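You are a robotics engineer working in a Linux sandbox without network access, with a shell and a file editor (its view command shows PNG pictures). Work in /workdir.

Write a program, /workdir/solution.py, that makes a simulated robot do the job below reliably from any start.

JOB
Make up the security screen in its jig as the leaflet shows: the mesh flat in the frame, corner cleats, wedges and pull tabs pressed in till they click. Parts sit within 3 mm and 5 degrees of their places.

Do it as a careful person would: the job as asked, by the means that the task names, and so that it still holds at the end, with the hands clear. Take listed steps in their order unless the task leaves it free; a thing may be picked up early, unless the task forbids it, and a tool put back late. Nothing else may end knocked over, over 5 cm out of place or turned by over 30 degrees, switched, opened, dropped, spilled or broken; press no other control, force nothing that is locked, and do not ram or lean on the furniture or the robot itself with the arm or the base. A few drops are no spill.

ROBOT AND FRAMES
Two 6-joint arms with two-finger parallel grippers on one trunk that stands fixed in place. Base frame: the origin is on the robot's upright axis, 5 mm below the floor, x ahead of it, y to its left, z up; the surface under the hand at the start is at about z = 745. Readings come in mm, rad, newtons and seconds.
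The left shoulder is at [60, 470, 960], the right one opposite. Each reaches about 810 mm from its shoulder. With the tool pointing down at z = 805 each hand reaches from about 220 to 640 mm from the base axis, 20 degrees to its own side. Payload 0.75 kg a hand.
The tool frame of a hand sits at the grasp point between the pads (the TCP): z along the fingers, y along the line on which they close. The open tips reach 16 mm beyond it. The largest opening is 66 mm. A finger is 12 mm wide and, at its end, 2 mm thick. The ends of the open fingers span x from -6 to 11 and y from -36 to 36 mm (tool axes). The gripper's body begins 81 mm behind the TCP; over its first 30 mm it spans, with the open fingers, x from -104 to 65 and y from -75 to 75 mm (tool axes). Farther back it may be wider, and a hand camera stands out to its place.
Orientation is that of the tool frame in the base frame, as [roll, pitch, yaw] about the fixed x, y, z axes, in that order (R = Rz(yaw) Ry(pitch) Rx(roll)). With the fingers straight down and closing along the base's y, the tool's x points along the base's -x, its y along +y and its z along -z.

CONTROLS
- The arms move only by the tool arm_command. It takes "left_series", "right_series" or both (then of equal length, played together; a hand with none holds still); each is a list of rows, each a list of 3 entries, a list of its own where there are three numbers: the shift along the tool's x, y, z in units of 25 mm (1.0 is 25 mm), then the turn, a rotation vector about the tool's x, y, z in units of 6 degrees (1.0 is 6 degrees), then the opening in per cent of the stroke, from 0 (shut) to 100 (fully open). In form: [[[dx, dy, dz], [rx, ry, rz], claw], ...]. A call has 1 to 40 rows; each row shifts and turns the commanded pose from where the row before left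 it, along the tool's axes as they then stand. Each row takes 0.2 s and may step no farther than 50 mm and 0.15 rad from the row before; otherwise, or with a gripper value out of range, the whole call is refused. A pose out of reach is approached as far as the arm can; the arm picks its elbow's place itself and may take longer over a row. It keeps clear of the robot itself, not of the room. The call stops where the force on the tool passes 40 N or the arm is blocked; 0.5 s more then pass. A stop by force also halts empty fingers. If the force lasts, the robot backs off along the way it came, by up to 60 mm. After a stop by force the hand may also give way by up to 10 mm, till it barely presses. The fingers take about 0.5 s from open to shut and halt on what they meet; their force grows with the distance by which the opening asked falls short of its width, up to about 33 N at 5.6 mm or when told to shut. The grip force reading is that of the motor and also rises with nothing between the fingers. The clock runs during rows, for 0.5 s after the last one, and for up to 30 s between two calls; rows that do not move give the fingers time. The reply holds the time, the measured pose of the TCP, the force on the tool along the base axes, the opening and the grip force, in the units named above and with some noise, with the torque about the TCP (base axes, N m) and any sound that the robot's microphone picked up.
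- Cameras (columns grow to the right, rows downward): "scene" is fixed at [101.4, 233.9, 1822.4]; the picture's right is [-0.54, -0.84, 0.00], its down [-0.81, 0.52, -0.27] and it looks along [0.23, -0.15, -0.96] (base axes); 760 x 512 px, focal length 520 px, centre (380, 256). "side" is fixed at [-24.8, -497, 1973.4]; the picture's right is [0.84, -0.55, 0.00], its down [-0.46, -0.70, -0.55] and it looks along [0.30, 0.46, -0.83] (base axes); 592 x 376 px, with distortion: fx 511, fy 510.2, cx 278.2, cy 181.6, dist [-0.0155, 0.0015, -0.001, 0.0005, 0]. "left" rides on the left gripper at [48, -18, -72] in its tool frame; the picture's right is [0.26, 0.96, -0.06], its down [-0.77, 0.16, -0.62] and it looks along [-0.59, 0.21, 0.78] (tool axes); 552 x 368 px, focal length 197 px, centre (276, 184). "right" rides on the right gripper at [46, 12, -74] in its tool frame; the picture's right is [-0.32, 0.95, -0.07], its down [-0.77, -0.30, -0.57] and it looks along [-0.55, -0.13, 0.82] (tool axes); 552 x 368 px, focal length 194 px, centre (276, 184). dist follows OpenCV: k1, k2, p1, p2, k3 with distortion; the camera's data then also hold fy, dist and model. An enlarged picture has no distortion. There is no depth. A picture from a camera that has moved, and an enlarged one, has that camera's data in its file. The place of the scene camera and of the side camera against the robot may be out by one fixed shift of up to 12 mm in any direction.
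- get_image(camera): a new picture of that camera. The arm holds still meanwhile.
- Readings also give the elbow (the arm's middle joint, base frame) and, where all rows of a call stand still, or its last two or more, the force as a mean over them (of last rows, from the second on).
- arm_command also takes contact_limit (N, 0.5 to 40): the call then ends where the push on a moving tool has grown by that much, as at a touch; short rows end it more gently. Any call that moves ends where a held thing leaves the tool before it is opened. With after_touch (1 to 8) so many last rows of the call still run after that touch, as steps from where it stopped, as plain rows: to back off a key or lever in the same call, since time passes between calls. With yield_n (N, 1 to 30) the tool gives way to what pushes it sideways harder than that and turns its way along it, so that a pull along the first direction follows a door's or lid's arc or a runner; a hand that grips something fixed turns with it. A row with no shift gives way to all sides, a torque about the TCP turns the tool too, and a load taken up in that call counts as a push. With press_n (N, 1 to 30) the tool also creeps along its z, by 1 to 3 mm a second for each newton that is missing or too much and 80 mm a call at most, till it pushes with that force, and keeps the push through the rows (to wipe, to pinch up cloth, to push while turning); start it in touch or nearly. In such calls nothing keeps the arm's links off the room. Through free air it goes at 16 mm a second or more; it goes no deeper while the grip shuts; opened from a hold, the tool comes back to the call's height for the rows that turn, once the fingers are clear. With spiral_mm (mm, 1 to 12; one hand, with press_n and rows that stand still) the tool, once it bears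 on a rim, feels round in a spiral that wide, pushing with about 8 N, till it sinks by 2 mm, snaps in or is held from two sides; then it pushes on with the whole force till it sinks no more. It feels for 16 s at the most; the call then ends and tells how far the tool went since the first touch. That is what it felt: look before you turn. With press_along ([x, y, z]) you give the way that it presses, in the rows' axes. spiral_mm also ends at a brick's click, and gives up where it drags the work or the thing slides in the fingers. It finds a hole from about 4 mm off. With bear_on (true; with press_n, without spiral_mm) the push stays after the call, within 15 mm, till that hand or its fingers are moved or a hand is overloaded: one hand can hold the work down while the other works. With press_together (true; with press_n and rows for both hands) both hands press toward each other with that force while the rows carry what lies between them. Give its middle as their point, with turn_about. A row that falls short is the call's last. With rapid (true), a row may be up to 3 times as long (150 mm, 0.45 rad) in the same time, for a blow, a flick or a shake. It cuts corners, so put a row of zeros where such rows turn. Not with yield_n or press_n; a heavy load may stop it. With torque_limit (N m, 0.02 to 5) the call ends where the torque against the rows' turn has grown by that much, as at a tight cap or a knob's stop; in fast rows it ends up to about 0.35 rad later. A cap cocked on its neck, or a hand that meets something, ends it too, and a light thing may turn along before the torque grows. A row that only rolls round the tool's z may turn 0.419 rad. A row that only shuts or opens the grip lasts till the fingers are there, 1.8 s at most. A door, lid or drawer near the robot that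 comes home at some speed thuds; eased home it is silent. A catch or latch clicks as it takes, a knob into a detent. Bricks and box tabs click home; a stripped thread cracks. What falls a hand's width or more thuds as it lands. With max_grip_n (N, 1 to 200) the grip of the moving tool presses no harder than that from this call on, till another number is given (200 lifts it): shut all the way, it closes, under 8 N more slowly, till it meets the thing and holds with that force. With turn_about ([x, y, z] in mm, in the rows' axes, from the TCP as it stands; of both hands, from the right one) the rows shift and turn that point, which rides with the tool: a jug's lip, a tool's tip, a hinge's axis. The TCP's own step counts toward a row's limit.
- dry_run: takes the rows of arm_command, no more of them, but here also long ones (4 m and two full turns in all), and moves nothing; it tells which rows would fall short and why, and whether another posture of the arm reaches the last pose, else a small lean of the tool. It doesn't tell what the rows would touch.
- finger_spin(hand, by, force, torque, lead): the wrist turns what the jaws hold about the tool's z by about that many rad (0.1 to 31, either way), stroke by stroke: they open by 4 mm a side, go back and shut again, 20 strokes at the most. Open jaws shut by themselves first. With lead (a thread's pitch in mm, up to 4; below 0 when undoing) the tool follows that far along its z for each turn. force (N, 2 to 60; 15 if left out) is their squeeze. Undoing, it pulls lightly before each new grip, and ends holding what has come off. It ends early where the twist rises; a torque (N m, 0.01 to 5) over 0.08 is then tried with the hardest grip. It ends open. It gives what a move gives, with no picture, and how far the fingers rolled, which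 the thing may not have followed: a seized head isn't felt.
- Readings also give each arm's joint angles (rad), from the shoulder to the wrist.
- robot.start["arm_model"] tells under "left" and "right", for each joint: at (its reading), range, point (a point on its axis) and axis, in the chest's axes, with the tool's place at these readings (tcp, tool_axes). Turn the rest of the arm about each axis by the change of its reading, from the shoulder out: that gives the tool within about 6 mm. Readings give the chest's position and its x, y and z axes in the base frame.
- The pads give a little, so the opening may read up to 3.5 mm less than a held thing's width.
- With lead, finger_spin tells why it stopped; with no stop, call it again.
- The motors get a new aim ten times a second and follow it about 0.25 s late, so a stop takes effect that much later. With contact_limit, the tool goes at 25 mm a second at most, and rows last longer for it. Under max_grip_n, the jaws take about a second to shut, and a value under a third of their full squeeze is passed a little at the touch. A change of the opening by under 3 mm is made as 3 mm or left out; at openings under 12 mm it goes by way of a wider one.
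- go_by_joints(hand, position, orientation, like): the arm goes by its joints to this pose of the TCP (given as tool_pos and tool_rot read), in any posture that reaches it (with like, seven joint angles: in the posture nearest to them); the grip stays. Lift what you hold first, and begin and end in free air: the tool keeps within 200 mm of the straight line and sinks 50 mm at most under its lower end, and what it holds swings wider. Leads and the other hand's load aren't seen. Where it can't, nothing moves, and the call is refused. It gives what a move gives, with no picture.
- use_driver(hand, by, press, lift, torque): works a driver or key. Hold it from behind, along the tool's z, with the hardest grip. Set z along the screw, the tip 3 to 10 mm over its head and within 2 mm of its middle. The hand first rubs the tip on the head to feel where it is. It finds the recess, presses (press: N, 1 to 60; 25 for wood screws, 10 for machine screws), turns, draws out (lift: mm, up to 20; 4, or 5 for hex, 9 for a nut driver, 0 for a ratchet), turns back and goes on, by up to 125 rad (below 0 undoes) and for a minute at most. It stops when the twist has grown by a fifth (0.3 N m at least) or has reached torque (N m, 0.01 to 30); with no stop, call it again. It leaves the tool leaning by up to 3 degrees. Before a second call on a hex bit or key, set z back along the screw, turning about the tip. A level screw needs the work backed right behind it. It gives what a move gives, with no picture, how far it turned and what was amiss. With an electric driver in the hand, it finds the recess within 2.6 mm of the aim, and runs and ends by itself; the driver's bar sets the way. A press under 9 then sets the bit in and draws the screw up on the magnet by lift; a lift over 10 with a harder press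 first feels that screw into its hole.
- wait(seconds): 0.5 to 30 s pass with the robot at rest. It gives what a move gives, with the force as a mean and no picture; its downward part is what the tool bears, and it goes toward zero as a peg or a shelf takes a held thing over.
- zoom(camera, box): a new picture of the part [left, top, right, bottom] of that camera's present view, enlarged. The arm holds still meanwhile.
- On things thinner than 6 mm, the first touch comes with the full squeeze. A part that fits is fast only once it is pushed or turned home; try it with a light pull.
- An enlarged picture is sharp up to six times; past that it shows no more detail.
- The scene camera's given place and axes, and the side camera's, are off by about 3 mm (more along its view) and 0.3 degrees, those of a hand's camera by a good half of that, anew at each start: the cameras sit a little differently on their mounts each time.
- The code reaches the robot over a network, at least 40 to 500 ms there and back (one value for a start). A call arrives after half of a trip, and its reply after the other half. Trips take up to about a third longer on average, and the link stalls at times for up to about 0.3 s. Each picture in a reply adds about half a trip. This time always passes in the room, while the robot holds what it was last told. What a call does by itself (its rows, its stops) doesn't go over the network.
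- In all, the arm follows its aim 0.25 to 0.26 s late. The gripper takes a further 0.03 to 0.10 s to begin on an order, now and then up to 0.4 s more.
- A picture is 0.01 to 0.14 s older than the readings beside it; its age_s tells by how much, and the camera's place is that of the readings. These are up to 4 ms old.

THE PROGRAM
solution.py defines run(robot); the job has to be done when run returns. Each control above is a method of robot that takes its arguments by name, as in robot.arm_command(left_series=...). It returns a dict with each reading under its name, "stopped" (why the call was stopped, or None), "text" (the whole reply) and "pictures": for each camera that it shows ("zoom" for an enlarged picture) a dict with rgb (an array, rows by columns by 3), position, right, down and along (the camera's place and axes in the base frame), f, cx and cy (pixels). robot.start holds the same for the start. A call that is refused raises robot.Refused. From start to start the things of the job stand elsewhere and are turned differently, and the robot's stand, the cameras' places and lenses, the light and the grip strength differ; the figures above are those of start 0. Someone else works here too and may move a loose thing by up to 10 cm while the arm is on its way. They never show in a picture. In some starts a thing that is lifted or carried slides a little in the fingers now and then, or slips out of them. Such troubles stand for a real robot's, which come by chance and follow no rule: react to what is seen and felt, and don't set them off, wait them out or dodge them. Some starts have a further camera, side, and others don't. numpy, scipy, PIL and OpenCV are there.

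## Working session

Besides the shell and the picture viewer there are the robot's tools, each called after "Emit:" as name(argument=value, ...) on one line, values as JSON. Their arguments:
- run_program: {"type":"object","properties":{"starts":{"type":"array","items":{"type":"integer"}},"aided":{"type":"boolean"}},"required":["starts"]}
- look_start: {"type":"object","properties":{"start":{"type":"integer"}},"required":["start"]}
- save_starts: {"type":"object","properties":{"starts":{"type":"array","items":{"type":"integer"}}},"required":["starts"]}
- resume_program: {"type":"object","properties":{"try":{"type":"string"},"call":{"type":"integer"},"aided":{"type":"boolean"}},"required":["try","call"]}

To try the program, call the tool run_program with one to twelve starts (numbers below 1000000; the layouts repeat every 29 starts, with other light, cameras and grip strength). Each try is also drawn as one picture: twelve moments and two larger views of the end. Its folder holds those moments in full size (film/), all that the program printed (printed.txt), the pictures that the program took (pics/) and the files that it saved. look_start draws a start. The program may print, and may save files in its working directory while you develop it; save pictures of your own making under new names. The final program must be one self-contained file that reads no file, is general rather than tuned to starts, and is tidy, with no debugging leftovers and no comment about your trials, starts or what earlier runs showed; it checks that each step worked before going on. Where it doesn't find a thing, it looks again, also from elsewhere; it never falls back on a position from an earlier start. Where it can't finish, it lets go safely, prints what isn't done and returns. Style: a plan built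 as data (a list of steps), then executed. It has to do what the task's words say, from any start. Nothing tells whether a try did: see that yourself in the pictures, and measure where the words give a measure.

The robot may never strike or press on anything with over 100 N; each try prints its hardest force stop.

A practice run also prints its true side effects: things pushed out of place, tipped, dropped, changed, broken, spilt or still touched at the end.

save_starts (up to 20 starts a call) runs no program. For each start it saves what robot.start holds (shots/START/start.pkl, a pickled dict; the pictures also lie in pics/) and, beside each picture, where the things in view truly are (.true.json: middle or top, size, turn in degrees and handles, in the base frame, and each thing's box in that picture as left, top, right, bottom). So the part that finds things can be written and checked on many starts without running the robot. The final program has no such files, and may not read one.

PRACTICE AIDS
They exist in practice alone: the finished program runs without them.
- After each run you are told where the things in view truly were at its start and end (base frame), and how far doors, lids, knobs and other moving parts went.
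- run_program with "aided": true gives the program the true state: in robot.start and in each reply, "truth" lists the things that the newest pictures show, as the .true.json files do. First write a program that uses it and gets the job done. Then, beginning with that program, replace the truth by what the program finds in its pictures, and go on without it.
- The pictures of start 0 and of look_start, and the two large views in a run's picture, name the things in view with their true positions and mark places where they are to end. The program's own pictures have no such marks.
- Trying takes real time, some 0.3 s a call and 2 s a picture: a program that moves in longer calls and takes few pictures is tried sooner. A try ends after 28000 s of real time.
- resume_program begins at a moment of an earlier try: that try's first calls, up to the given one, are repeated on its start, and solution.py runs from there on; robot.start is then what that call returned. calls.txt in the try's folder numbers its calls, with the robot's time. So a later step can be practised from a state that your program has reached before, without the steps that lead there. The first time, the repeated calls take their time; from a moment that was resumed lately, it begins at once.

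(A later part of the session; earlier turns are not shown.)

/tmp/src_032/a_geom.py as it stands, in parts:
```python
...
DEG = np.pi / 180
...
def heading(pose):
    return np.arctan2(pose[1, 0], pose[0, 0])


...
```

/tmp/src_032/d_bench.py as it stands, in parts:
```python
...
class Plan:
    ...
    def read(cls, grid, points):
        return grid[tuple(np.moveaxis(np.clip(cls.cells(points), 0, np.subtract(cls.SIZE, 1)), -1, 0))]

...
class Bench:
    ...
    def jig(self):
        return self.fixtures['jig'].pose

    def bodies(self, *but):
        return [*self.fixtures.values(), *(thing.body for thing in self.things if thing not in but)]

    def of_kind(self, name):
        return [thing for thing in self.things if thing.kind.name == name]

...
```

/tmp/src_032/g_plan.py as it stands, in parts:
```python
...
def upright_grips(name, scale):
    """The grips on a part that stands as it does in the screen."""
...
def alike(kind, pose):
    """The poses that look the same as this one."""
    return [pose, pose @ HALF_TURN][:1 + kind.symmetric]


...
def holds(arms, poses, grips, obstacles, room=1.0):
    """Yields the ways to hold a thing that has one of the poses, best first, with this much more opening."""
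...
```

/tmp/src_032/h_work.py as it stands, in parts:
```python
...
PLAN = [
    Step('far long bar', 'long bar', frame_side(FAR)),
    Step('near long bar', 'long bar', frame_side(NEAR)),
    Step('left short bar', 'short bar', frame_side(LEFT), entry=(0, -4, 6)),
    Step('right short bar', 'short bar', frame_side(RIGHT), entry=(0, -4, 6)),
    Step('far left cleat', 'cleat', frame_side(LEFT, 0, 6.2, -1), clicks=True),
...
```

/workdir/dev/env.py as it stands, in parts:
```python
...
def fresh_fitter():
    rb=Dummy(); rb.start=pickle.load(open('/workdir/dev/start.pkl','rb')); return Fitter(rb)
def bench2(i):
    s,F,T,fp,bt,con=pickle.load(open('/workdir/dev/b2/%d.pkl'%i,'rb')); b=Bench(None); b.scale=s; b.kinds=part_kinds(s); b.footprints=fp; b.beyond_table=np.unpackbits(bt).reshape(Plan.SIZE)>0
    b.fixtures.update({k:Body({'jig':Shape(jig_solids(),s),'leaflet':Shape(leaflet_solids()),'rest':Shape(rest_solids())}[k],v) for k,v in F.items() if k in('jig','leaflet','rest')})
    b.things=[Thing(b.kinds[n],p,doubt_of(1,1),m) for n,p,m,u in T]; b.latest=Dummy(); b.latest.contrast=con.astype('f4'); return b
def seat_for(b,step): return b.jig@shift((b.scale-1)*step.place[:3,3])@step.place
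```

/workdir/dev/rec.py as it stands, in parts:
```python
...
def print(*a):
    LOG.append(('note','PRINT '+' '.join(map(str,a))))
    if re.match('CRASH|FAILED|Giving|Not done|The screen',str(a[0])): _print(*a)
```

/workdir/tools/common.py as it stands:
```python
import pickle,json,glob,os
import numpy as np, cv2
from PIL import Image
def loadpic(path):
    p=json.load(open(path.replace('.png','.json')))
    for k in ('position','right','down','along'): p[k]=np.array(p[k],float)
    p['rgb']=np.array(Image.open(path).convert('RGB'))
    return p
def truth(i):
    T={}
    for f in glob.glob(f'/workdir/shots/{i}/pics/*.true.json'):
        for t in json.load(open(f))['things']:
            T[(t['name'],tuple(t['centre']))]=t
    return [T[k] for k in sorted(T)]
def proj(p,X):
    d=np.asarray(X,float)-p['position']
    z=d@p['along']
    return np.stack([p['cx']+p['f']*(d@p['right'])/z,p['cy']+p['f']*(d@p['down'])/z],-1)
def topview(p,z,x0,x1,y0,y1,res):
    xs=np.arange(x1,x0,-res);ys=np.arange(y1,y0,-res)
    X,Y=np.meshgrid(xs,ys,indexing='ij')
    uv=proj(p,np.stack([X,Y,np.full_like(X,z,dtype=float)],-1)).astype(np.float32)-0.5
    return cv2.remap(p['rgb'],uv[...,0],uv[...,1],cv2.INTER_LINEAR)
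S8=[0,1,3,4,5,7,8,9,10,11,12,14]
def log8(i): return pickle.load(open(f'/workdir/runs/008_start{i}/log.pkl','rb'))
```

```bash
cd /workdir && cat src/d_bench.py
```

```text
# ---------------------------------------------------------------- what lies on the bench

# faces: the ways a part can lie, the usual ones first; tint: the weights of log colour that make it stand out.
Kind = namedtuple('Kind', 'name shape outline count symmetric tint faces rare_faces')
YELLOWISH, GREENISH, LIGHT, DIM = (1.0, 0.3, -0.9), (-1.3, 1.4, -0.25), (0.3, 0.3, 0.3), (-0.35, -0.2, -0.05)
TABLE_HEIGHT = 742.0
CERTAIN, SURE, LIKELY = 1.3, 1.05, 0.75
UNDRAWN = {'board': 1.0, 'mesh': 0.62}  # These don't look like their drawings, so their likeness is taken for granted.
HALF_TURN = turn(np.pi * Z)


def rolled(*angles):
    return [turn(angle * DEG * X) for angle in angles]


def trapezium(length, width, mitre=0.0):
    x, y = length / 2, width / 2
    return np.array([(-x, -y), (x, -y), (x - mitre, y), (mitre - x, y), (-x, -y)])


def part_kinds(scale):
    """The kinds of loose things, the large ones first."""
    angle = np.array([(-24, -24), (24, -24), (24, -9), (-9, -9), (-9, 24), (-24, 24), (-24, -24)])
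    flat, toppled, anyhow = (rolled(0), []), (rolled(0), rolled(180, 90, -90)), (rolled(0, 49, 90, 180), [])
    rows = (('board', board_solids(), trapezium(140, 156), 1, True, YELLOWISH, *flat),
            ('mesh', mesh_solids(), trapezium(178, 118), 1, True, DIM, *flat),
            ('long bar', bar_solids(FRAME_LONG, False), trapezium(239, 36, 36), 2, False, GREENISH, *toppled),
            ('short bar', bar_solids(FRAME_SHORT, True), trapezium(179, 36, 36), 2, False, GREENISH, *toppled),
            ('long wedge', wedge_solids(103.5, 92), trapezium(207, 16), 2, True, DIM, *anyhow),
            ('short wedge', wedge_solids(57, 56.4), trapezium(114, 16), 2, True, DIM, *anyhow),
            ('cleat', cleat_solids(), angle, 4, False, LIGHT, *toppled),
            ('tab', tab_solids(), trapezium(28, 28), 2, True, DIM, rolled(90, 0), []))
    return {name: Kind(name, Shape(solids, scale), outline * scale, *rest) for name, solids, outline, *rest in rows}


class Thing:
    """A loose thing, with the covariance of its pose about its middle and how well its model fitted the picture."""

    def __init__(self, kind, pose, doubt, merit=SURE):
        self.kind, self.pose, self.doubt, self.merit = kind, pose, doubt, merit
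        self.clicked = self.seated = self.unclear = self.handled = False

    @property
    def body(self):
        return Body(self.kind.shape, self.pose)

    @property
    def middle(self):
        return apply(self.pose, self.kind.shape.middle)


def corners_of(body):
    return apply(body.pose, body.shape.corners)


def lying(shape, face, x, y, yaw, floor):
    """The pose of a shape that lies on the given face, with its middle above (x, y)."""
    pose = turn(yaw * Z) @ face @ shift(-shape.middle)
    return shift(x, y, floor - apply(pose, shape.corners)[:, 2].min()) @ pose


class Plan:
    """A picture as seen from straight above, for finding outlines."""
    STEP, CORNER, SIZE = 2.5, np.array([100.0, -800.0]), (340, 640)
    PLACES = np.moveaxis(np.indices(SIZE), 0, -1) * STEP + CORNER

    def __init__(self, view, beyond_table):
        self.view, self.height = view, TABLE_HEIGHT + 10
        pixels = view.project(np.dstack([self.PLACES, np.full(self.SIZE, self.height)]))[0]
        tones = cv2.GaussianBlur(np.log(sample(view.rgb, pixels) + 20), (0, 0), 0.9)
        reach = np.min([np.linalg.norm(self.PLACES - point[:2], axis=2) for point in SHOULDERS.values()], 0)
        self.shown = view.shows(pixels) & ~beyond_table
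        self.free = self.shown & (reach < 780) & (np.abs(self.PLACES - (600, 30)) < (405, 660)).all(2)
        self.contrast = cv2.morphologyEx(tones, cv2.MORPH_GRADIENT, np.ones((3, 3))).max(2)
        self.even = self.free & (self.contrast < 0.12)
        self.cast = np.median(tones[self.even], axis=0) if self.even.any() else np.zeros(3, np.float32)
        self.tones, self.ground = tones - self.cast, np.full(self.SIZE, -0.08, np.float32)
        self.change, self.changed = np.zeros(self.SIZE, np.float32), np.zeros(self.SIZE, bool)
        self.murky = np.zeros(self.SIZE, bool)  # Where dark parts show only as a change.

    @classmethod
    def cells(cls, points):
        return np.round((points[..., :2] - cls.CORNER) / cls.STEP).astype(np.int32)

    @classmethod
    def area(cls, points):
        """The cells within the hull of the points."""
        mask = np.zeros(cls.SIZE, np.uint8)
        return cv2.fillConvexPoly(mask, cv2.convexHull(cls.cells(points)[:, ::-1]), 1).astype(bool)

    @classmethod
    def read(cls, grid, points):
        return grid[tuple(np.moveaxis(np.clip(cls.cells(points), 0, np.subtract(cls.SIZE, 1)), -1, 0))]

    def lifted(self, place, height):
        """Where a thing that shows at this place of the plan really is, if it is that high."""
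        eye = self.view.pose[:3, 3]
        return eye[:2] + (place - eye[:2]) * (eye[2] - height) / (eye[2] - self.height)

    def beyond_table(self):
        """The cells outside the hull of the even patches that have the table's colour."""
        count, labels = cv2.connectedComponents(cv2.erode(np.uint8(self.even), np.ones((7, 7))))
        grey = [k for k in range(1, count) if np.ptp(np.median(self.tones[labels == k], axis=0)) < 0.18]
        return self.free & ~self.area(self.PLACES[cv2.dilate(np.uint8(np.isin(labels, grey)), np.ones((11, 11))) > 0])

    def compare(self, earlier):
        """Marks the cells around which things look otherwise than in an earlier plan."""
        change = self.tones - earlier.tones
        change -= np.median(change[self.free], axis=0)
        self.change = np.abs(change - cv2.blur(np.clip(change, -0.05, 0.05), (61, 61))).mean(2)
        self.changed = cv2.blur(np.float32(self.change > 0.08), (11, 11)) > 0.1

    def cover(self, body, but=False):
        """Rules out what the body hides."""
        eye, corners = self.view.pose[:3, 3], corners_of(body)
        stretch = (eye[2] - self.height) / np.maximum(eye[2] - corners[:, 2:], 20)
        self.free &= ~self.area(eye + (corners - eye) * stretch) | but

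    def note(self, thing):
        """Takes in a known thing.  Wedges lie on the board, and a dropped part may lie on the mesh or the frame."""
        if thing.kind.name == 'board':
            self.ground[self.area(corners_of(thing.body))] = -0.4
        elif thing.merit >= SURE or thing.seated:
            self.cover(thing.body, self.changed & (thing.seated or thing.kind.name == 'mesh'))

    def outlines(self, corners, tint, count, yaws, where=True, rims=False):
        """The best (score, place, yaw) at which a line through the corners shows, with the tint to its left.

        With rims, the tint may also be in the line alone.
        """
        slope = np.array(np.gradient(np.maximum(self.tones @ np.float32(tint), self.ground)))
        slope = np.where(self.murky & (tint == DIM), np.gradient(np.maximum(self.change, 0.05)), slope)
        slope *= self.shown / np.sqrt((slope ** 2).sum(0) + 0.02 ** 2)
        radius = np.linalg.norm(corners, axis=1).max()
        rim = int(radius / self.STEP) + 3
        slope = np.pad(slope, ((0, 0), (rim, rim), (rim, rim)))
        best, angles = np.zeros(self.SIZE, np.float32), np.zeros(self.SIZE)
        for yaw in np.arange(*yaws, 3.5 / radius):
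            turned, sides = np.asarray(corners) @ turn(yaw * Z)[:2, :2].T, []
            for a, b in zip(turned, turned[1:]):
                inward = np.float32(unit(b - a)[::-1] * (-1, 1))
                field = inward[0] * slope[0] + inward[1] * slope[1]
                if rims:
                    field = np.maximum(field, -0.8 * np.roll(field, -np.round(1.6 * inward).astype(int), (0, 1)))
                points = np.linspace(a, b, 4 + int(np.linalg.norm(b - a) / 22))[1:-1] - inward
                cells = np.round(points / self.STEP).astype(int) + rim
                sides.append(sum(field[i:i + self.SIZE[0], j:j + self.SIZE[1]] for i, j in cells) / len(cells))
            score = 0.6 * sum(sides) / len(sides) + 0.4 * np.minimum.reduce(sides)
            angles[score > best] = yaw
            best = np.maximum(best, score)
        best, found = (best + 0.2 * self.changed) * self.free * where, []
        for _ in range(count):
            cell = np.unravel_index(best.argmax(), self.SIZE)
            found.append((best[cell], self.PLACES[cell], angles[cell]))
            best[np.linalg.norm(self.PLACES - self.PLACES[cell], axis=2) < 15] = 0
        return found


def overlap(*things):
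    """The share of the smaller of two things' footprints that lies within the other."""
    first, second = (Plan.area(corners_of(thing.body)) for thing in things)
    return (first & second).sum() / max(min(first.sum(), second.sum()), 1)


class Bench:
    """The jig and the things around it, as the scene camera shows them."""

    def __init__(self, robot):
        self.robot = robot
        self.things, self.lost, self.vain_searches = [], [], Counter()
        self.fixtures = {f'trunk {k}': Body(Shape([solid]), np.eye(4)) for k, solid in enumerate(trunk_solids())}
        self.overview = self.latest = self.earlier = self.scale = self.kinds = self.footprints = None
        self.beyond_table = np.zeros(Plan.SIZE, bool)

    @property
    def jig(self):
        return self.fixtures['jig'].pose

    def bodies(self, *but):
        return [*self.fixtures.values(), *(thing.body for thing in self.things if thing not in but)]

    def of_kind(self, name):
        return [thing for thing in self.things if thing.kind.name == name]

    def loose(self, name):
        return [thing for thing in self.of_kind(name) if not thing.seated]

    def on_jig(self, point):
        return (np.abs(apply(inv(self.jig), point)) < self.fixtures['jig'].shape.high)[:2].all()

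    def in_board(self, kind, pose):
        """Whether this is the pose of a wedge that stands in a groove of the board."""
        places = [inv(board.pose) @ pose for board in self.of_kind('board') if 'wedge' in kind.name]
        return any(place[2, 2] > 0.97 and abs(wrap(4 * heading(place))) < 4 * 8 * DEG
                   and np.abs(place[:2, 3]).max() < 80 * self.scale for place in places)

    def lose(self, thing):
        self.things.remove(thing)
        self.lost.append(thing)

    def times_lost(self, thing):
        return sum(other.kind is thing.kind and np.linalg.norm(other.middle - thing.middle) < 10 for other in self.lost)

    def prepared(self, view, kind, point):
        return view.woven(point) if kind.name == 'mesh' else view

    def look(self):
        self.overview = View(self.robot.get_image(camera='scene')['pictures']['scene'])
        return Plan(self.overview, self.beyond_table)

    def close_up(self, point, radius):
        view = self.overview
        pixel, depth = view.project(point)
        half = view.size * np.clip(view.focal * (radius + 15) / depth / view.size[1], 1 / 12, 1 / 2)
        pixel = np.clip(pixel, half, view.size - half)
        box = np.clip(np.r_[pixel - half, pixel + half], 0, np.tile(view.size, 2))
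        return View(self.robot.zoom(camera='scene', box=box.tolist())['pictures']['zoom'])

    def find_jig(self):
        """Finds the jig, whose apparent size gives the size of all parts, and the leaflet behind it."""
        plan, trials = self.look(), []
        for scale in (0.94, 0.98, 1.02, 1.06):
            trials.append((*plan.outlines(trapezium(280, 220) * scale, YELLOWISH, 1, (0, np.pi))[0], scale))
        _, place, yaw, scale = max(trials, key=lambda trial: trial[0])
        pose = shift(*place, TABLE_HEIGHT + PLATE * scale) @ turn((yaw - np.pi) * Z)
        view = self.close_up(pose[:3, 3], 185)
        eye = view.pose[:3, 3]
        for size in (5.0, 1.0):
            ray = np.r_[unit(pose[:3, 3] - eye), 0, 0, 0] * 5 * size
            doubt = doubt_of(size, (0.02, 0.02, 0.3 * size)) + np.outer(ray, ray)
            found = match([(view, [])], [Body(Shape(jig_solids(), scale), pose)], pose[:3, 3], doubt)
            pose = found.motion @ pose
            ratio = (eye[2] - TABLE_HEIGHT) / (eye[2] - pose[2, 3] + PLATE * scale)
            pose[:3, 3], scale = eye + ratio * (pose[:3, 3] - eye), scale * ratio
        if found.share < 0.35:
            raise Trouble('the jig is not to be seen')
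        self.scale, self.kinds, self.beyond_table = scale, part_kinds(scale), plan.beyond_table()
        self.fixtures['jig'] = Body(Shape(jig_solids(), scale), pose)

        behind = (plan.PLACES - pose[:2, 3]) @ pose[:2, :2]
        where = (np.abs(behind[..., 0]) < 250) & (behind[..., 1] > 110) & (behind[..., 1] < 330)
        lower_edge = [(x, 0) for x in (-215, -100, 0, 100, 215)]
        score, place, yaw = plan.outlines(lower_edge, LIGHT, 1, (-120 * DEG, -60 * DEG), where)[0]
        if score > 0.2:
            self.fixtures['leaflet'] = Body(Shape(leaflet_solids()), shift(*place, TABLE_HEIGHT) @ turn(yaw * Z))

    def floor_under(self, points, *but):
        return heights_under(points, self.bodies(*but), TABLE_HEIGHT)

    def free_places(self, thing, face):
        """Poses in which the thing could lie firmly on the table or on the work, and how awkward they are."""
        shape, jig = thing.kind.shape, self.fixtures['jig']
        worktop, work, heights = Plan.area(self.footprints), Plan.area(corners_of(jig)), np.full(Plan.SIZE, TABLE_HEIGHT)
        heights[work] = self.floor_under(Plan.PLACES[work], thing)
        for body in self.bodies(thing, *(other for other in self.things if other.seated)):
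            if body is not jig:
                heights[Plan.area(corners_of(body))] = np.inf
        explained = cv2.dilate(np.uint8(work | Plan.area(corners_of(thing.body))), np.ones((13, 13)))
        strange = cv2.dilate(np.uint8(self.latest.contrast > 0.2) * (1 - explained), np.ones((7, 7)))
        points = shape.points[np.argsort(shape.rank)[:60]]
        spread = apply(lying(shape, face, 0, 0, 0, 0), points)[:, :2]
        ends = np.c_[spread > 0.4 * spread.max(0), spread < 0.4 * spread.min(0)]
        found = []
        for level in (0, PLATE, PLATE + STOP_HEIGHT, PLATE + BAR_HEIGHT):
            floor = TABLE_HEIGHT + level * self.scale
            room = cv2.distanceTransform(np.uint8(heights < floor + 1), cv2.DIST_L2, 3) * Plan.STEP * worktop
            middles = Plan.PLACES[::6, ::6][((room > 10) & (work | (level == 0)))[::6, ::6]]
            poses = np.array([lying(shape, face, 0, 0, yaw * DEG, floor) for yaw in range(0, 360, 10)])
            poses = (np.array([shift(x, y, 0) for x, y in middles]).reshape(-1, 1, 4, 4) @ poses).reshape(-1, 4, 4)
            outline = points @ poses[:, :2, :3].transpose(0, 2, 1) + poses[:, None, :2, 3]
            least, borne = Plan.read(room, outline).min(1), Plan.read(heights, outline) > floor - 1
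            hidden = (level > 0) * (0.5 + 9 * thing.unclear) + 3 * (level > PLATE + STOP_HEIGHT and thing.kind.tint == DIM)
            costs = (np.linalg.norm(poses[:, :2, 3] - self.jig[:2, 3], axis=1) / 1500 + hidden
                     + 2 * np.maximum(1 - least / 40, 0) ** 2 + 0.8 * (1 - borne.mean(1))
                     + 6 * Plan.read(strange, outline).any(1))
            firm = (least > 8) & (borne @ ends).all(1)
            found.append((poses[firm], costs[firm]))
        return (np.concatenate(column) for column in zip(*found))

    def support(self, kind, face, place, yaw):
        """The height of what a thing at this place would lie on, and whether it would lie level."""
        shape = kind.shape
        if kind.name == 'board':
            return TABLE_HEIGHT, True
        if kind.name == 'mesh':
            return TABLE_HEIGHT + REST_HEIGHT, True
        pose = lying(shape, face, *place, yaw, TABLE_HEIGHT)
        if self.in_board(kind, pose):
            return TABLE_HEIGHT + BOARD_FLOOR * self.scale, True
        low, floor, high = np.percentile(self.floor_under(apply(pose, shape.points[shape.rank < 0.1])), (20, 75, 92))
        return floor, high - low < 1

    def examine(self, plan, kind, place, yaw, faces):
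        """Takes a closer look at an outline; gives the thing in the pose that fits best."""
        shape, trials, sight, view = kind.shape, [], None, None
        for face in faces:
            floor, level = self.support(kind, face, place, yaw)
            lean = 1.0 if level else 4.0
            x, y = plan.lifted(place, floor + 0.7 * np.ptp(apply(face, shape.corners)[:, 2]))
            if not view:
                sight = self.close_up([x, y, floor], shape.radius) if plan.view is self.overview else plan.view
                view = self.prepared(sight, kind, [x, y, floor])
                view.glaring = kind.tint == GREENISH and plan.read(plan.tones, place).mean() > -0.1
            ways = 4 if shape.radius < 45 or kind.name == 'board' else 2
            for way in range(ways // 2 if kind.symmetric and abs(face[2, 2]) > 0.99 else ways):
                pose = lying(shape, face, x, y, yaw + way * 2 * np.pi / ways, floor)
                axes = turn(heading(pose) * Z)
                roll = 4.0 if kind.name == 'tab' else 0.5 * lean ** 2
                slack = 9.0 if kind.name in UNDRAWN else 4.0
                doubt = doubt_of((slack, slack, 0.2 * lean ** 2), (roll, 0.1 * lean ** 2, 220 / shape.radius), axes)
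                found = match([(view, self.bodies())], [Body(shape, pose)], apply(pose, shape.middle), doubt)
                doubt = doubt_of((1.5 * lean, 1.5 * lean, lean), (2 * roll + 2, lean, 50 / shape.radius), axes)
                thing = Thing(kind, found.motion @ pose, doubt)
                like = UNDRAWN.get(kind.name) or likeness(sight, thing.body, self.bodies(), TABLE_HEIGHT, plan.cast)
                thing.merit = min(like + found.share, 5 * like) * ~Plan.read(self.beyond_table, thing.middle)
                thing.unclear = kind.tint == DIM and (not level or self.on_jig(thing.middle))
                trials.append((like + found.share / 2 + 0.02 * (face is kind.faces[0]), thing))
            if level and floor > TABLE_HEIGHT + 1 and trials[0][1].merit > SURE:
                break
        return max(trials, key=lambda trial: trial[0])[1]

    def missing(self, kind):
        return len(self.of_kind(kind.name)) < kind.count

    def candidates(self, plan, kind, where):
        """Adds the missing things of this kind that the plan shows beyond doubt; gives the doubtful ones."""
        for thing in self.things:
            plan.note(thing)
        doubtful, yaws = [], (0, np.pi * (2 - kind.symmetric))
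        for score, place, yaw in plan.outlines(kind.outline, kind.tint, 12, yaws, where, kind.name not in UNDRAWN):
            if score > 0.4 and self.missing(kind) and plan.read(plan.free, place):
                thing = self.examine(plan, kind, place, yaw, kind.faces)
                if thing.merit < LIKELY and score > 0.7 and kind.rare_faces:
                    thing = self.examine(plan, kind, place, yaw, kind.faces + kind.rare_faces)
                telling = np.clip(score - 0.78, 0, 0.17) * (thing.unclear and plan.read(plan.murky, place))
                thing.merit += min(score, 1) - 0.8 + 5 * telling - 0.1 * self.times_lost(thing)
                if thing.merit >= (SURE if kind.name in UNDRAWN else CERTAIN):
                    self.things.append(thing)
                    plan.note(thing)
                elif thing.merit > LIKELY - 0.1 * self.vain_searches[kind.name]:
                    doubtful.append(thing)
        return doubtful

    def fill_in(self, doubtful):
        """Takes the best of the doubtful things for those that are missing, unless another part lies there."""
        for thing in sorted(doubtful, key=lambda thing: -thing.merit):
            rivals = [other for other in self.things if not (other.seated or {thing.kind.name, other.kind.name} & {*UNDRAWN})]
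            if self.missing(thing.kind) and all(overlap(thing, other) < 0.4 for other in rivals):
                self.things.append(thing)

    def find(self, plan, wanted, elsewhere=False):
        """Looks for the wanted kind all over the plan, and for other missing things in the given cells."""
        doubtful = [thing for thing in self.loose(wanted) if thing.merit < SURE]
        self.things = [thing for thing in self.things if thing not in doubtful]
        for kind in self.kinds.values():
            where = kind.name == wanted or elsewhere
            found = self.candidates(plan, kind, where) if self.missing(kind) and np.any(where) else []
            if kind.name in UNDRAWN:
                self.fill_in(found)
            else:
                doubtful += found
        self.fill_in(doubtful)

    def mesh_on_frame(self, margin=0.0):
        """The pose of the mesh against the frame, taken to lie half sunk into its recess; None if it isn't there."""
        shape, pose = self.kinds['mesh'].shape, self.jig @ shift((BAR_LEDGE + BAR_HEIGHT) / 2 * self.scale * Z)
        view = self.close_up(pose[:3, 3], shape.radius + margin)
        pose, share = match_weave(view, Body(shape, pose))
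        frame = [thing.body for thing in self.things if thing.seated]
        if share < 0.33 or not frame:
            return None
        sights = [(view, [Body(shape, pose), self.fixtures['jig']])]
        return inv(match(sights, frame, self.jig[:3, 3], doubt_of((1.5, 1.5, 0.01), (0.01, 0.01, 0.5))).motion) @ pose

    def survey(self, wanted, anew):
        """Looks for the wanted kind, and for other things where something has changed since the last look anew.

        Things on the jig are left as they are known, as the hands have seen them better.
        """
        def holds_good(thing):
            moved = plan.changed[Plan.area(corners_of(thing.body))].mean() > 0.1
            return self.on_jig(thing.middle) or not moved and (thing.merit >= SURE or thing.kind.name != wanted)

        plan, work = self.look(), Plan.area(corners_of(self.fixtures['jig']))
        plan.compare(self.latest or plan)
        self.things, self.latest = list(filter(holds_good, self.things)), plan
        plan.compare(self.earlier or plan)
        plan.murky = work & (not anew)
        boards = set(self.of_kind('board'))
        if 'leaflet' in self.fixtures:
            plan.cover(self.fixtures['leaflet'])
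        if wanted == 'mesh' and not self.of_kind('mesh'):
            pose = self.mesh_on_frame()
            self.things += [Thing(self.kinds['mesh'], pose, doubt_of(2, 1))] * (pose is not None)
        self.find(plan, wanted, not self.earlier or plan.changed)
        for board in set(self.of_kind('board')) - boards:
            self.things.remove(board)
            self.things.append(self.examine(plan, board.kind, board.middle[:2], heading(board.pose), rolled(0)))
        if anew or not self.earlier:
            self.earlier = plan
        for mesh in self.of_kind('mesh'):
            under = shift(*mesh.middle[:2], TABLE_HEIGHT) @ turn(heading(mesh.pose) * Z)
            self.fixtures.setdefault('rest', Body(Shape(rest_solids()), under))
        if self.footprints is None:
            self.footprints = np.vstack([corners_of(self.fixtures['jig']), *(corners_of(t.body) for t in self.things)])
```

```bash
cd /workdir && cat src/e_kin.py src/f_arm.py
```

```text
# ---------------------------------------------------------------- kinematics

UPPER_ARM, CRANK, FOREARM, HAND = 305.85, 0.196, 300.0, 199.75
JOINT_LOW = np.array([-2.9, -1.7, 0.25, -2.9, 0.2, -2.9])
JOINT_HIGH = np.array([2.9, 1.168, 2.64, 2.9, 2.09, 2.9])
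DOWN = np.diag([-1.0, 1, -1, 1])
PLINTH_CORNER = (160, 590, 819)
HAND_BALLS = np.array([(x, side * y, z, radius) for side in SIDES for x, y, z, radius in (
    (1, 38, -41, 49), (4, 35, -86, 62), (9, 22, -90, 68), (-103, 19, -117, 35), (0, 0, -160, 65))])


def chain(side, joints):
    """The tool pose, and the twist about the tool's origin that each joint makes."""
    pose, origins, axes = shift(SHOULDERS[side]), [], []
    angles = joints + np.array([0, CRANK, -CRANK, 0, 0, 0])
    for angle, axis, length in zip(angles, (Z, Y, Y, Z, Y, Z), (0, UPPER_ARM, FOREARM, 0, 0, HAND)):
        origins.append(pose[:3, 3])
        axes.append(pose[:3, :3] @ axis)
        pose = pose @ turn(angle * axis) @ shift(length * Z)
    return pose, np.c_[np.cross(axes, pose[:3, 3] - origins), axes].T


def joints_of(side, poses):
    """The joint angles for one or many tool poses; the elbow is straight where they are out of reach."""
    wrist = poses[..., :3, 3] - HAND * poses[..., :3, 2] - SHOULDERS[side]
    x, y, z = np.moveaxis(wrist, -1, 0)
    cosine = (x * x + y * y + z * z - UPPER_ARM ** 2 - FOREARM ** 2) / (2 * UPPER_ARM * FOREARM)
    waist, bend = np.arctan2(y, x), np.arccos(np.clip(cosine, -1, 1))
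    lean = np.arctan2(np.hypot(x, y), z) - np.arctan2(FOREARM * np.sin(bend), UPPER_ARM + FOREARM * np.cos(bend))
    forearm = Rotation.from_euler('ZY', np.stack([waist, lean + bend], -1)).as_matrix()
    hand = np.swapaxes(forearm, -1, -2) @ poses[..., :3, :3]
    return np.stack([waist, lean - CRANK, bend + CRANK, np.arctan2(hand[..., 1, 2], hand[..., 0, 2]),
                     np.arccos(np.clip(hand[..., 2, 2], -1, 1)), np.arctan2(hand[..., 2, 1], -hand[..., 2, 0])], -1)


def plinth_room(side, joints):
    """How far the hand is from where the robot would hold it back from its plinth, for many sets of joint angles."""
    waist, shoulder, elbow = joints.T[:3]
    upper, fore = (Rotation.from_euler('ZY', np.c_[waist, shoulder + bend]) for bend in (CRANK, elbow))
    wrist = SHOULDERS[side] + upper.apply(UPPER_ARM * Z) + fore.apply(FOREARM * Z)
    hand = fore.as_matrix() @ Rotation.from_euler('ZYZ', joints[:, 3:]).as_matrix()
    centres = wrist[:, None] + (HAND_BALLS[:, :3] + HAND * Z) @ hand.transpose(0, 2, 1)
    return (np.linalg.norm(np.maximum(np.abs(centres) - PLINTH_CORNER, 0), axis=2) - HAND_BALLS[:, 3]).min(1)


class Calibration:
    """Where the tool and its camera truly are for given joint readings; it learns from each picture."""
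    OFFSETS, SAG, BASE, SCALE, CAMERA = slice(0, 6), slice(6, 10), slice(10, 16), 16, slice(17, 23)
    DOUBTS = np.r_[0.012, 0.012, 0.012, 0.04, 0.04, 0.05, 0.005, 0.005, 0.012, 0.005,
                   [8.0] * 3, [0.005] * 3, 0.006, [1.6] * 3, [0.003] * 3]
    ANCHOR = np.array([480.0, 0.0, 760.0])

    def __init__(self, side, mount):
        self.side, self.mount = side, mount
        self.values, self.covariance = np.zeros_like(self.DOUBTS), np.diag(self.DOUBTS ** 2)
        self.last_place = self.ANCHOR

    def errors(self, joints, values):
        """True joint angles less their readings."""
        _, shoulder, elbow, roll, pitch, _ = np.moveaxis(joints, -1, 0)
        fore = np.sin(shoulder + elbow)
        loads = (np.sin(shoulder + CRANK), fore, -fore * np.sin(roll) * np.sin(pitch),
                 fore * np.cos(roll) * np.cos(pitch) + np.cos(shoulder + elbow) * np.sin(pitch))
        errors = np.zeros_like(joints) + values[self.OFFSETS]
        errors[..., 1:5] += np.stack(loads, -1) * values[self.SAG]
        return errors

    def base(self, values):
        return twisted(np.eye(4), values[self.BASE], self.ANCHOR)

    def in_world(self, pose, values):
        return self.base(values) @ shift((pose[:3, 3] - self.ANCHOR) * values[self.SCALE]) @ pose

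    def tool(self, joints):
        return self.in_world(chain(self.side, joints + self.errors(joints, self.values))[0], self.values)

    def camera_in_tool(self, values):
        return twisted(self.mount, values[self.CAMERA])

    def camera(self, joints, values):
        tool = chain(self.side, joints + self.errors(joints, values))[0]
        return self.in_world(tool @ self.camera_in_tool(values), values)

    def joints(self, poses):
        """The readings at which the tool truly has these poses."""
        poses = inv(self.base(self.values)) @ poses
        poses[..., :3, 3] = self.ANCHOR + (poses[..., :3, 3] - self.ANCHOR) / (1 + self.values[self.SCALE])
        true = joints_of(self.side, poses)
        return true - self.errors(true - self.values[self.OFFSETS], self.values)

    def rates(self, camera, pivot):
        """The twist of a camera pose, given as a function of the values, for a change of each value."""
        pose, steps = camera(self.values), np.diag(self.DOUBTS * 0.01)
        return np.array([twist_between(pose, camera(self.values + step), pivot) / step.sum() for step in steps]).T

    def wander(self, place):
        """The scene camera's map is not quite true to scale, so it holds less well far from the last look."""
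        self.covariance[self.BASE, self.BASE] += doubt_of(0.003 * np.linalg.norm(place - self.last_place), 0)
        self.last_place = place

    def learn(self, view, camera, pivot, landmarks, others, play=doubt_of(0.25, 0.08), least=0.45):
        """Corrects the values and the view's pose by where the landmarks show, given the play that they have.

        The match that is returned holds the motion that remains for the landmarks; it is None if they don't show.
        """
        rates = self.rates(camera, pivot)
        doubt = 2 * rates @ self.covariance @ rates.T + play + doubt_of(0.7, 0.25)
        before = view.pose = camera(self.values)
        found = match([(view, others)], landmarks, pivot, doubt)
        if found.share < least or found.count < 15:
            return None
        seen = -twist_between(np.eye(4), found.motion, pivot)
        damping = np.linalg.inv(np.eye(6) + 0.2 * found.information @ play) * 0.2
        pull = damping @ (found.information + np.linalg.inv(doubt)) @ seen
        self.covariance = np.linalg.inv(np.linalg.inv(self.covariance) + rates.T @ damping @ found.information @ rates)
        self.values = self.values + self.covariance @ rates.T @ pull
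        view.pose = camera(self.values)
        return found._replace(motion=view.pose @ inv(before) @ found.motion)


# ---------------------------------------------------------------- moving an arm

def stride(first, second):
    """The length of a step between two tool poses; a turn counts like the arc of a 330 mm lever."""
    twist = twist_between(first, second)
    return max(np.linalg.norm(twist[:3]), 330 * np.linalg.norm(twist[3:]))


def along_pads(pose):
    """The steepest way up that keeps the pads of a tool in this pose in their planes."""
    return unit(Z - pose[2, 1] * pose[:3, 1])


class Arm:
    """One arm with its gripper and camera.  Poses are the tool's true ones, on the scene camera's map.

    Friction makes each joint trail its command by a lag that depends on the way it last moved; the lags are
    learnt as the arm goes and added to the commands.  The joints are springs, so a force is a further offset.
    """
    STROKE, READING_SIGNS = 65.9, {'left': (-1, 1, 1, -1, 1, -1), 'right': 1}
    FAST, BRISK, SLOW = 36.0, 15.0, 5.0
    HOOK = np.array([14, 26, 24, 24, 24, 26]) / 1000
    LAG_LIMIT = np.array([25, 55, 55, 60, 45, 35]) / 1000
    STIFFNESS = np.array([100, 260, 200, 25, 100, 18]) * 1000.0

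    def __init__(self, robot, side):
        self.robot, self.side = robot, side
        self.joints = self.width = self.force = self.hemmed = None
        self.clicks, self.knocks, self.adrift = 0, 0, True
        self.note(robot.start)
        self.aim, self.opening = chain(side, self.joints)[0], self.STROKE
        self.calibration = Calibration(side, inv(self.aim) @ View(robot.start['pictures'][side]).told)
        self.lags = np.array([[-5, -30, -13, -2, -3, -5], [5, -5, -2, 2, 3, 5]]) / 1000
        self.ways = np.zeros(6)
        self.load = self.load_in_tool = self.load_width = None

    def note(self, reply):
        """Takes in the readings; gives the reason if the robot stopped."""
        pose = shift(reply[f'{self.side}_tool_pos'])
        pose[:3, :3] = Rotation.from_euler('xyz', reply[f'{self.side}_tool_rot']).as_matrix()
        self.joints, self.width = joints_of(self.side, pose), reply[f'{self.side}_grip_width']
        self.force = reply[f'{self.side}_force']
        self.clicks += bool(re.search('heard.*(snap|click)', reply['text']))
        self.adrift |= 'out of reach' in reply['text']
        self.hemmed = "the robot's body" in reply['text']
        return reply['stopped']

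    @property
    def pose(self):
        return self.calibration.tool(self.joints)

    @property
    def tip(self):
        return apply(self.pose, TIP)

    @property
    def fingers(self):
        return Body(finger_shape(round(2 * self.width) / 2), self.pose)

    def joints_for(self, pose):
        return np.clip(self.calibration.joints(pose), JOINT_LOW, JOINT_HIGH)

    def check_reach(self, pose, tolerance):
        if stride(self.calibration.tool(self.joints_for(pose)), pose) > tolerance:
            raise Trouble(f'the {self.side} arm does not reach that far')

    def give(self, force):
        """The offsets of the joints' commands that make the fingertips push with this force."""
        pose, rates = chain(self.side, self.joints)
        return rates.T @ np.r_[force, np.cross(pose[:3, :3] @ TIP, force)] / self.STIFFNESS

    def lose_aim(self):
        self.aim, self.adrift = chain(self.side, self.joints + self.lags.mean(0))[0], True

    def anchor(self):
        """Restates the commanded pose, which a stop leaves unknown.  The tool has to be in free air."""
        if self.adrift:
            self.lose_aim()
            angles = Rotation.from_matrix(self.aim[:3, :3]).as_euler('xyz')
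            posture = np.insert(self.joints * self.READING_SIGNS[self.side], 2, 0)
            with contextlib.suppress(self.robot.Refused):
                self.adrift = bool(self.note(self.robot.go_by_joints(
                    hand=self.side, position=self.aim[:3, 3].tolist(), orientation=angles.tolist(), like=posture.tolist())))

    def send(self, aims, touching=False):
        """Commands these poses in turn; tells whether all went through.  Only an intended touch may stop them."""
        rows, claw = [], float(np.clip(100 * self.opening / self.STROKE, 0, 100))
        for aim in aims:
            count = int(stride(self.aim, aim) / 48) + 1
            for step in [twist_between(self.aim, aim) / count] * count:
                row, self.aim = inv(self.aim) @ twisted(self.aim, step), twisted(self.aim, step)
                rows.append([(row[:3, 3] / 25).tolist(), (rotvec(row) / (6 * DEG)).tolist(), claw])
        for first in range(0, len(rows), 40):
            stop = self.note(self.robot.arm_command(**{f'{self.side}_series': rows[first:first + 40]})) or ''
            if stop:
                self.lose_aim()
            if self.load and ('left the tool' in stop or self.width < max(self.load_width - 4, 0.3)):
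                thing, self.load = self.load, None
                raise Lost(thing, 'slipped out of the fingers')
            if stop and not touching and 'left the tool' not in stop:
                self.knocks += 1
                raise Trouble(f'the {self.side} arm was {stop.split(";")[0]}')
            if stop:
                return False
        return True

    def follow(self, *legs, force=np.zeros(3), touching=False):
        """Goes straight in joint space along legs of (joints, mm a row)."""
        start, aims, give = self.joints, [], self.give(force)
        for end, pace in legs:
            poses = [chain(self.side, joints)[0] for joints in np.linspace(start, end, 5)]
            count = max(1, round(4 * max(map(stride, poses, poses[1:])) / pace))
            for joints in np.linspace(start, end, count + 1)[1:]:
                self.ways = np.clip(self.ways + (end - start) / count / 0.0015, -1, 1)
                lag = self.lags.mean(0) + self.ways * (self.lags[1] - self.lags[0]) / 2
                aims.append(chain(self.side, joints + lag + give)[0])
            start = end
        return self.send(aims, touching)

    def arrive(self, pose, legs=()):
        """Comes down on the pose through free air with every joint on the move, and learns the lags from it."""
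        goal = self.joints_for(pose)
        back = self.joints_for(shift(14 * Z) @ pose) - goal
        rising = (back < 0.004).astype(int)
        hook = goal + (1 - 2 * rising) * np.maximum(np.abs(back), self.HOOK)
        self.anchor()
        self.follow(*legs, (hook, self.BRISK), (hook, self.BRISK), (goal, 9.0))
        miss = goal - self.joints
        if np.abs(miss).max() > 0.08 or self.force[2] > 11:
            self.knocks, self.adrift = self.knocks + 1, True
            raise Trouble(f'the {self.side} arm did not get where it was sent')
        if not self.adrift:
            change = np.clip(miss, -0.015, 0.015) * np.where(rising == [[0], [1]], 0.6, 0.2)
            self.lags = np.clip(self.lags + change, -self.LAG_LIMIT, self.LAG_LIMIT)
            self.adrift = (np.abs(self.lags) == self.LAG_LIMIT).any()

    def settle(self, pose, points, tolerance):
        """Repeats the arrival until these points of the tool frame lie within the tolerance, which widens."""
        self.check_reach(pose, 8.0)
        for attempt in range(16):
            if (apart(self.pose, pose, points) < np.multiply(tolerance, 1.14 ** attempt)).all():
                return
            self.arrive(pose)
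        raise Trouble(f'the {self.side} arm does not come to rest where it should')

    def glide(self, step, pace=SLOW):
        """Shifts the tool in a straight line; it may touch things on the way."""
        count = int(np.linalg.norm(step) / 25) + 1
        legs = [(self.joints_for(shift(step * (k + 1) / count) @ self.pose), pace) for k in range(count)]
        return self.follow(*legs, touching=True)

    def stand_off(self):
        """Gets the hand away from the robot's plinth, where most moves would be held back."""
        for step in ((12, 0, 3), (15, 0, 12), (20, 0, 20)):
            if plinth_room(self.side, self.joints[None])[0] < 1 or self.hemmed:
                self.glide(np.array(step))

    def rise(self):
        self.glide(32 * along_pads(self.pose), 8.0)

    def sink(self, depth, up=Z):
        """Lowers the fingertips by this much, or till they bear lightly on something."""
        height = self.tip[2] - depth
        going = self.glide(-depth * up / up[2])
        for _ in range(2):
            if going and self.tip[2] > height + 1.0 and self.force[2] < 9:
                going = self.send([shift(max(height - self.tip[2], -2.5) * Z) @ self.aim], touching=True)

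    def press(self, most):
        """Bears down ever harder, up to about this force or till something clicks, and lets off again."""
        start, give, clicks, tip = joints_of(self.side, self.aim), self.give(-Z), self.clicks, self.tip
        for force in np.linspace(0, most, int(np.ceil(most / 6)) + 1)[1:]:
            if not self.send([chain(self.side, start + (force - less) * give)[0] for less in (2.5, 0)], touching=True):
                return self.clicks > clicks
            if self.clicks > clicks or np.linalg.norm(self.tip - tip) > 9:
                break
        self.send([chain(self.side, start + share * force * give)[0] for share in (0.6, 0.3, 0)], touching=True)
        return self.clicks > clicks

    def drag(self, pose, load, most=8.0):
        """Takes the tool to the pose while it bears on something, pulling as much as friction asks, up to the most."""
        goal, pull = apply(pose, TIP), np.zeros(3)
        way = unit((goal - self.tip) * (1, 1, 0))
        for _ in range(10 + int(np.linalg.norm(goal - self.tip) / 8)):
            tip, left = self.tip, twist_between(self.pose, pose, self.tip) * (1, 1, 0, 1, 1, 1)
            step = left * min(1, 15 / max(np.linalg.norm(left[:3]), 1))
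            joints = self.joints_for(twisted(self.pose, step, tip))
            if not self.follow((joints, self.SLOW), force=pull - load * Z, touching=True):
                return
            short = (tip + step[:3] - self.tip) * (1, 1, 0)
            pull += unit(short) * min(0.5 + 0.2 * np.linalg.norm(short), 1.5) * most / 8
            if (goal - self.tip) @ way < 0.4 or np.linalg.norm(pull) > most or abs(goal - self.tip)[2] > 9:
                break
        self.follow((self.joints, self.SLOW), force=-load * Z, touching=True)

    def grip(self, opening):
        self.opening = opening
        self.send([self.aim] * 2)

    def lift(self, thing, in_tool, width):
        self.load, self.load_in_tool, self.load_width = thing, in_tool, width
        thing.merit, thing.unclear, thing.handled = max(thing.merit, SURE), False, True
        self.glide(35 * Z, 9.0)

    def release(self):
        """Eases off, opens the fingers and lifts them clear."""
        if self.load:
            self.load.pose, self.load = self.pose @ self.load_in_tool, None
        self.opening = max(self.width + 8, 21 * (self.width > 3))
        self.follow(*[(self.joints, self.SLOW)] * 2, touching=True)
        self.rise()

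    def sweep(self, poses, openings):
        for pose, self.opening in zip(poses, openings):
            self.follow((self.joints_for(pose), 9.0))

    def picture(self):
        view = View(self.robot.get_image(camera=self.side)['pictures'][self.side])
        self.joints = joints_of(self.side, view.told @ inv(self.calibration.mount))
        view.pose = self.camera(self.calibration.values)
        self.calibration.wander(self.pose[:3, 3])
        return view

    def camera(self, values):
        return self.calibration.camera(self.joints, values)

    def learn_fingers(self, view):
        """Finds the camera's place on the gripper from how it sees the fingers."""
        tips, roots = (Body(finger_shape(self.width, FINGER_SECTIONS[k:k + 2]), np.eye(4)) for k in (0, 1))
        self.calibration.learn(view, self.calibration.camera_in_tool, TIP, [tips], [roots], doubt_of(0.5, 0.2))
```

```bash
cd /workdir && cat > /tmp/t1.py <<'E'
exec(open('/workdir/dev/env.py').read())
f=fresh_fitter()
for k in range(27):
    b=bench2(k); out=[]
    for st in PLAN:
        if st.kind=='mesh': continue
        kind=b.kinds[st.kind]; seat=seat_for(b,st)
        g=upright_grips(kind.name,b.scale)
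        h=list(itertools.islice(holds(f.arms,alike(kind,seat),g,b.bodies(*b.of_kind(st.kind)),-4.0),120))
        out.append('%4.1f/%3d'%(h[0].cost,len(h)) if h else '  NONE  ')
    print(k,b.jig[:2,3].round(),round(heading(b.jig)/DEG),round(b.scale,2),' '.join(out),flush=True)
E
time python3 /tmp/t1.py; ls runs/032_start18 runs/032_start18/film; cat runs/032_start18/printed.txt runs/032_start19/printed.txt
```

```text
0 [456.  98.] -85 1.0  0.0/120  0.0/120  0.0/120  0.2/120  0.0/120  0.7/120  0.0/120  0.0/120  1.0/120  1.0/120  0.4/120  0.0/120  0.0/120  0.2/120
1 [527.  16.] -85 0.94  3.4/ 35  0.2/120  0.0/120  0.2/120  0.2/120  0.6/ 72  0.0/120  0.0/120  2.4/120  0.6/120  0.2/120  0.1/120  0.0/120  0.2/120
2 [475.  74.] -83 1.01  0.3/120  0.0/120  0.0/120  0.2/120  0.0/120  0.6/120  0.0/120  0.0/120  1.0/120  1.0/120  0.2/120  0.0/120  0.0/120  0.1/120
3 [435.  57.] -93 0.96  0.2/120  0.0/120  0.0/120  0.0/120  0.0/120  0.1/120  0.0/120  0.0/120  0.7/120  0.7/120  0.0/120  0.0/120  0.0/120  0.0/120
4 [495.  18.] -91 0.97  2.7/ 94  0.1/120  0.0/120  0.0/120  0.2/120  0.2/120  0.0/120  0.0/120  2.0/120  0.7/120  0.1/120  0.0/120  0.0/120  0.0/120
5 [ 510. -139.] -96 0.98  0.2/120  0.0/120  0.5/120  0.0/120  2.6/ 93  0.0/120  0.0/120  0.1/120  0.7/120  0.7/120  0.0/120  0.5/120  0.5/120  0.0/120
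6 [500.  73.] -85 1.08  0.9/120  0.0/120  0.0/120  0.2/120  0.0/120  0.9/ 93  0.0/120  0.0/120  1.3/120  1.2/120  0.4/120  0.1/120  0.0/120  0.2/120
7 [547. -41.] -93 1.07  4.9/ 11  0.1/120  0.3/120  0.1/120  1.2/ 80  0.2/120  0.0/120  0.0/120  4.4/116  1.1/120  0.1/120  0.4/120  0.2/120  0.0/120
8 [541.  38.] -84 1.04  3.7/ 27  0.1/120  0.0/120  0.3/120  0.2/120  1.1/ 86  0.0/120  0.0/120  2.8/120  1.1/120  0.4/120  0.1/120  0.0/120  0.2/120
9 [494. 100.] -85 1.08  0.4/120  0.0/120  0.0/120  0.4/120  0.0/120  1.5/ 90  0.1/120  0.0/120  1.2/120  1.2/120  0.6/120  0.1/120  0.0/120  0.2/120
10 [ 515. -114.] -89 0.98  1.1/120  0.0/120  0.6/120  0.0/120  3.1/ 57  0.1/120  0.0/120  0.1/120  1.0/120  0.7/120  0.0/120  0.6/120  0.7/120  0.0/120
11 [505.  19.] -89 1.02  3.0/ 56  0.1/120  0.0/120  0.1/120  0.2/120  0.3/120  0.0/120  0.0/120  2.2/120  1.0/120  0.1/120  0.0/120  0.0/120  0.1/120
12 [494.   1.] -85 1.03  2.2/105  0.0/120  0.0/120  0.1/120  0.1/120  0.3/120  0.0/120  0.0/120  1.7/120  1.0/120  0.0/120  0.0/120  0.0/120  0.0/120
13 [489.   7.] -86 1.03  2.0/120  0.1/120  0.0/120  0.1/120  0.1/120  0.2/120  0.0/120  0.0/120  1.6/120  1.0/120  0.1/120  0.1/120  0.0/120  0.0/120
14 [441. -91.] -97 1.04  0.0/120  0.0/120  0.1/120  0.0/120  0.4/120  0.0/120  0.0/120  0.0/120  1.1/120  1.1/120  0.1/120  0.1/120  0.1/120  0.0/120
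15 [452.  51.] -88 0.93  0.3/120  0.0/120  0.0/120  0.0/120  0.0/120  0.2/120  0.0/120  0.0/120  0.6/120  0.5/120  0.1/120  0.0/120  0.0/120  0.0/120
16 [472.  37.] -84 0.96  0.6/120  0.0/120  0.0/120  0.1/120  0.0/120  0.2/120  0.0/120  0.0/120  0.7/120  0.7/120  0.1/120  0.0/120  0.0/120  0.1/120
17 [505.  -5.] -92 1.05  3.6/ 49  0.1/120  0.1/120  0.0/120  0.2/120  0.2/120  0.0/120  0.0/120  2.6/120  1.1/120  0.1/120  0.1/120  0.0/120  0.0/120
18 [536.  -4.] -88 0.96   NONE    0.2/120  0.1/120  0.1/120  0.4/120  0.4/120  0.0/120  0.0/120  5.1/120  0.7/120  0.1/120  0.2/120  0.1/120  0.1/120
19 [570. -39.] -89 0.94   NONE    0.2/120  0.7/120  0.2/120  2.5/ 45  0.5/120  0.0/120  0.1/120  8.2/ 22  0.7/120  0.2/120  0.7/120  0.5/120  0.1/120
20 [ 440. -169.] -86 1.02  0.0/120  0.0/120  0.0/120  0.0/120  0.1/120  0.0/120  0.0/120  0.0/120  1.0/120  1.0/120  0.0/120  0.0/120  0.0/120  0.0/120
21 [479. -56.] -84 1.05  1.8/120  0.0/120  0.0/120  0.0/120  0.2/120  0.1/120  0.0/120  0.0/120  1.5/120  1.1/120  0.1/120  0.1/120  0.0/120  0.0/120
22 [472. -30.] -85 0.98  1.8/120  0.0/120  0.0/120  0.0/120  0.1/120  0.1/120  0.0/120  0.0/120  1.4/120  0.7/120  0.0/120  0.0/120  0.0/120  0.0/120
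23 [481. -50.] -83 0.92  1.7/120  0.0/120  0.1/120  0.0/120  0.3/120  0.1/120  0.0/120  0.0/120  1.3/120  0.5/120  0.0/120  0.1/120  0.0/120  0.0/120
24 [457.   8.] -88 0.96  0.8/120  0.0/120  0.0/120  0.0/120  0.1/120  0.1/120  0.0/120  0.0/120  1.0/120  0.6/120  0.0/120  0.0/120  0.0/120  0.0/120
25 [484.  24.] -88 0.98  1.4/120  0.1/120  0.0/120  0.1/120  0.1/120  0.2/120  0.0/120  0.0/120  1.2/120  0.7/120  0.1/120  0.0/120  0.0/120  0.0/120
26 [491. -19.] -93 1.06  2.2/104  0.1/120  0.1/120  0.0/120  0.2/120  0.1/120  0.0/120  0.0/120  1.6/120  1.1/120  0.1/120  0.1/120  0.0/120  0.0/120
runs/032_start18:
calls.txt
film
film.png
pics
printed.txt
solution.py

runs/032_start18/film:
00_0s.png
01_17s.png
02_59s.png
03_88s.png
04_132s.png
05_169s.png
06_239s.png
07_308s.png
08_407s.png
09_510s.png
10_670s.png
11_716s.png
far long bar: the long bar is not where it was
Giving up: it has not worked after many attempts.
Not done: far long bar, near long bar, left short bar, right short bar, far left cleat, far right cleat, near right cleat, near left cleat, mesh, far long wedge, near long wedge, right short wedge, left short wedge, left pull tab, right pull tab
Giving up: it has not worked after many attempts.
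Not done: far long bar, near long bar, left short bar, right short bar, far left cleat, far right cleat, near right cleat, near left cleat, mesh, far long wedge, near long wedge, right short wedge, left short wedge, left pull tab, right pull tab
real	0m53.493s
user	0m53.304s
sys	0m0.088s
```

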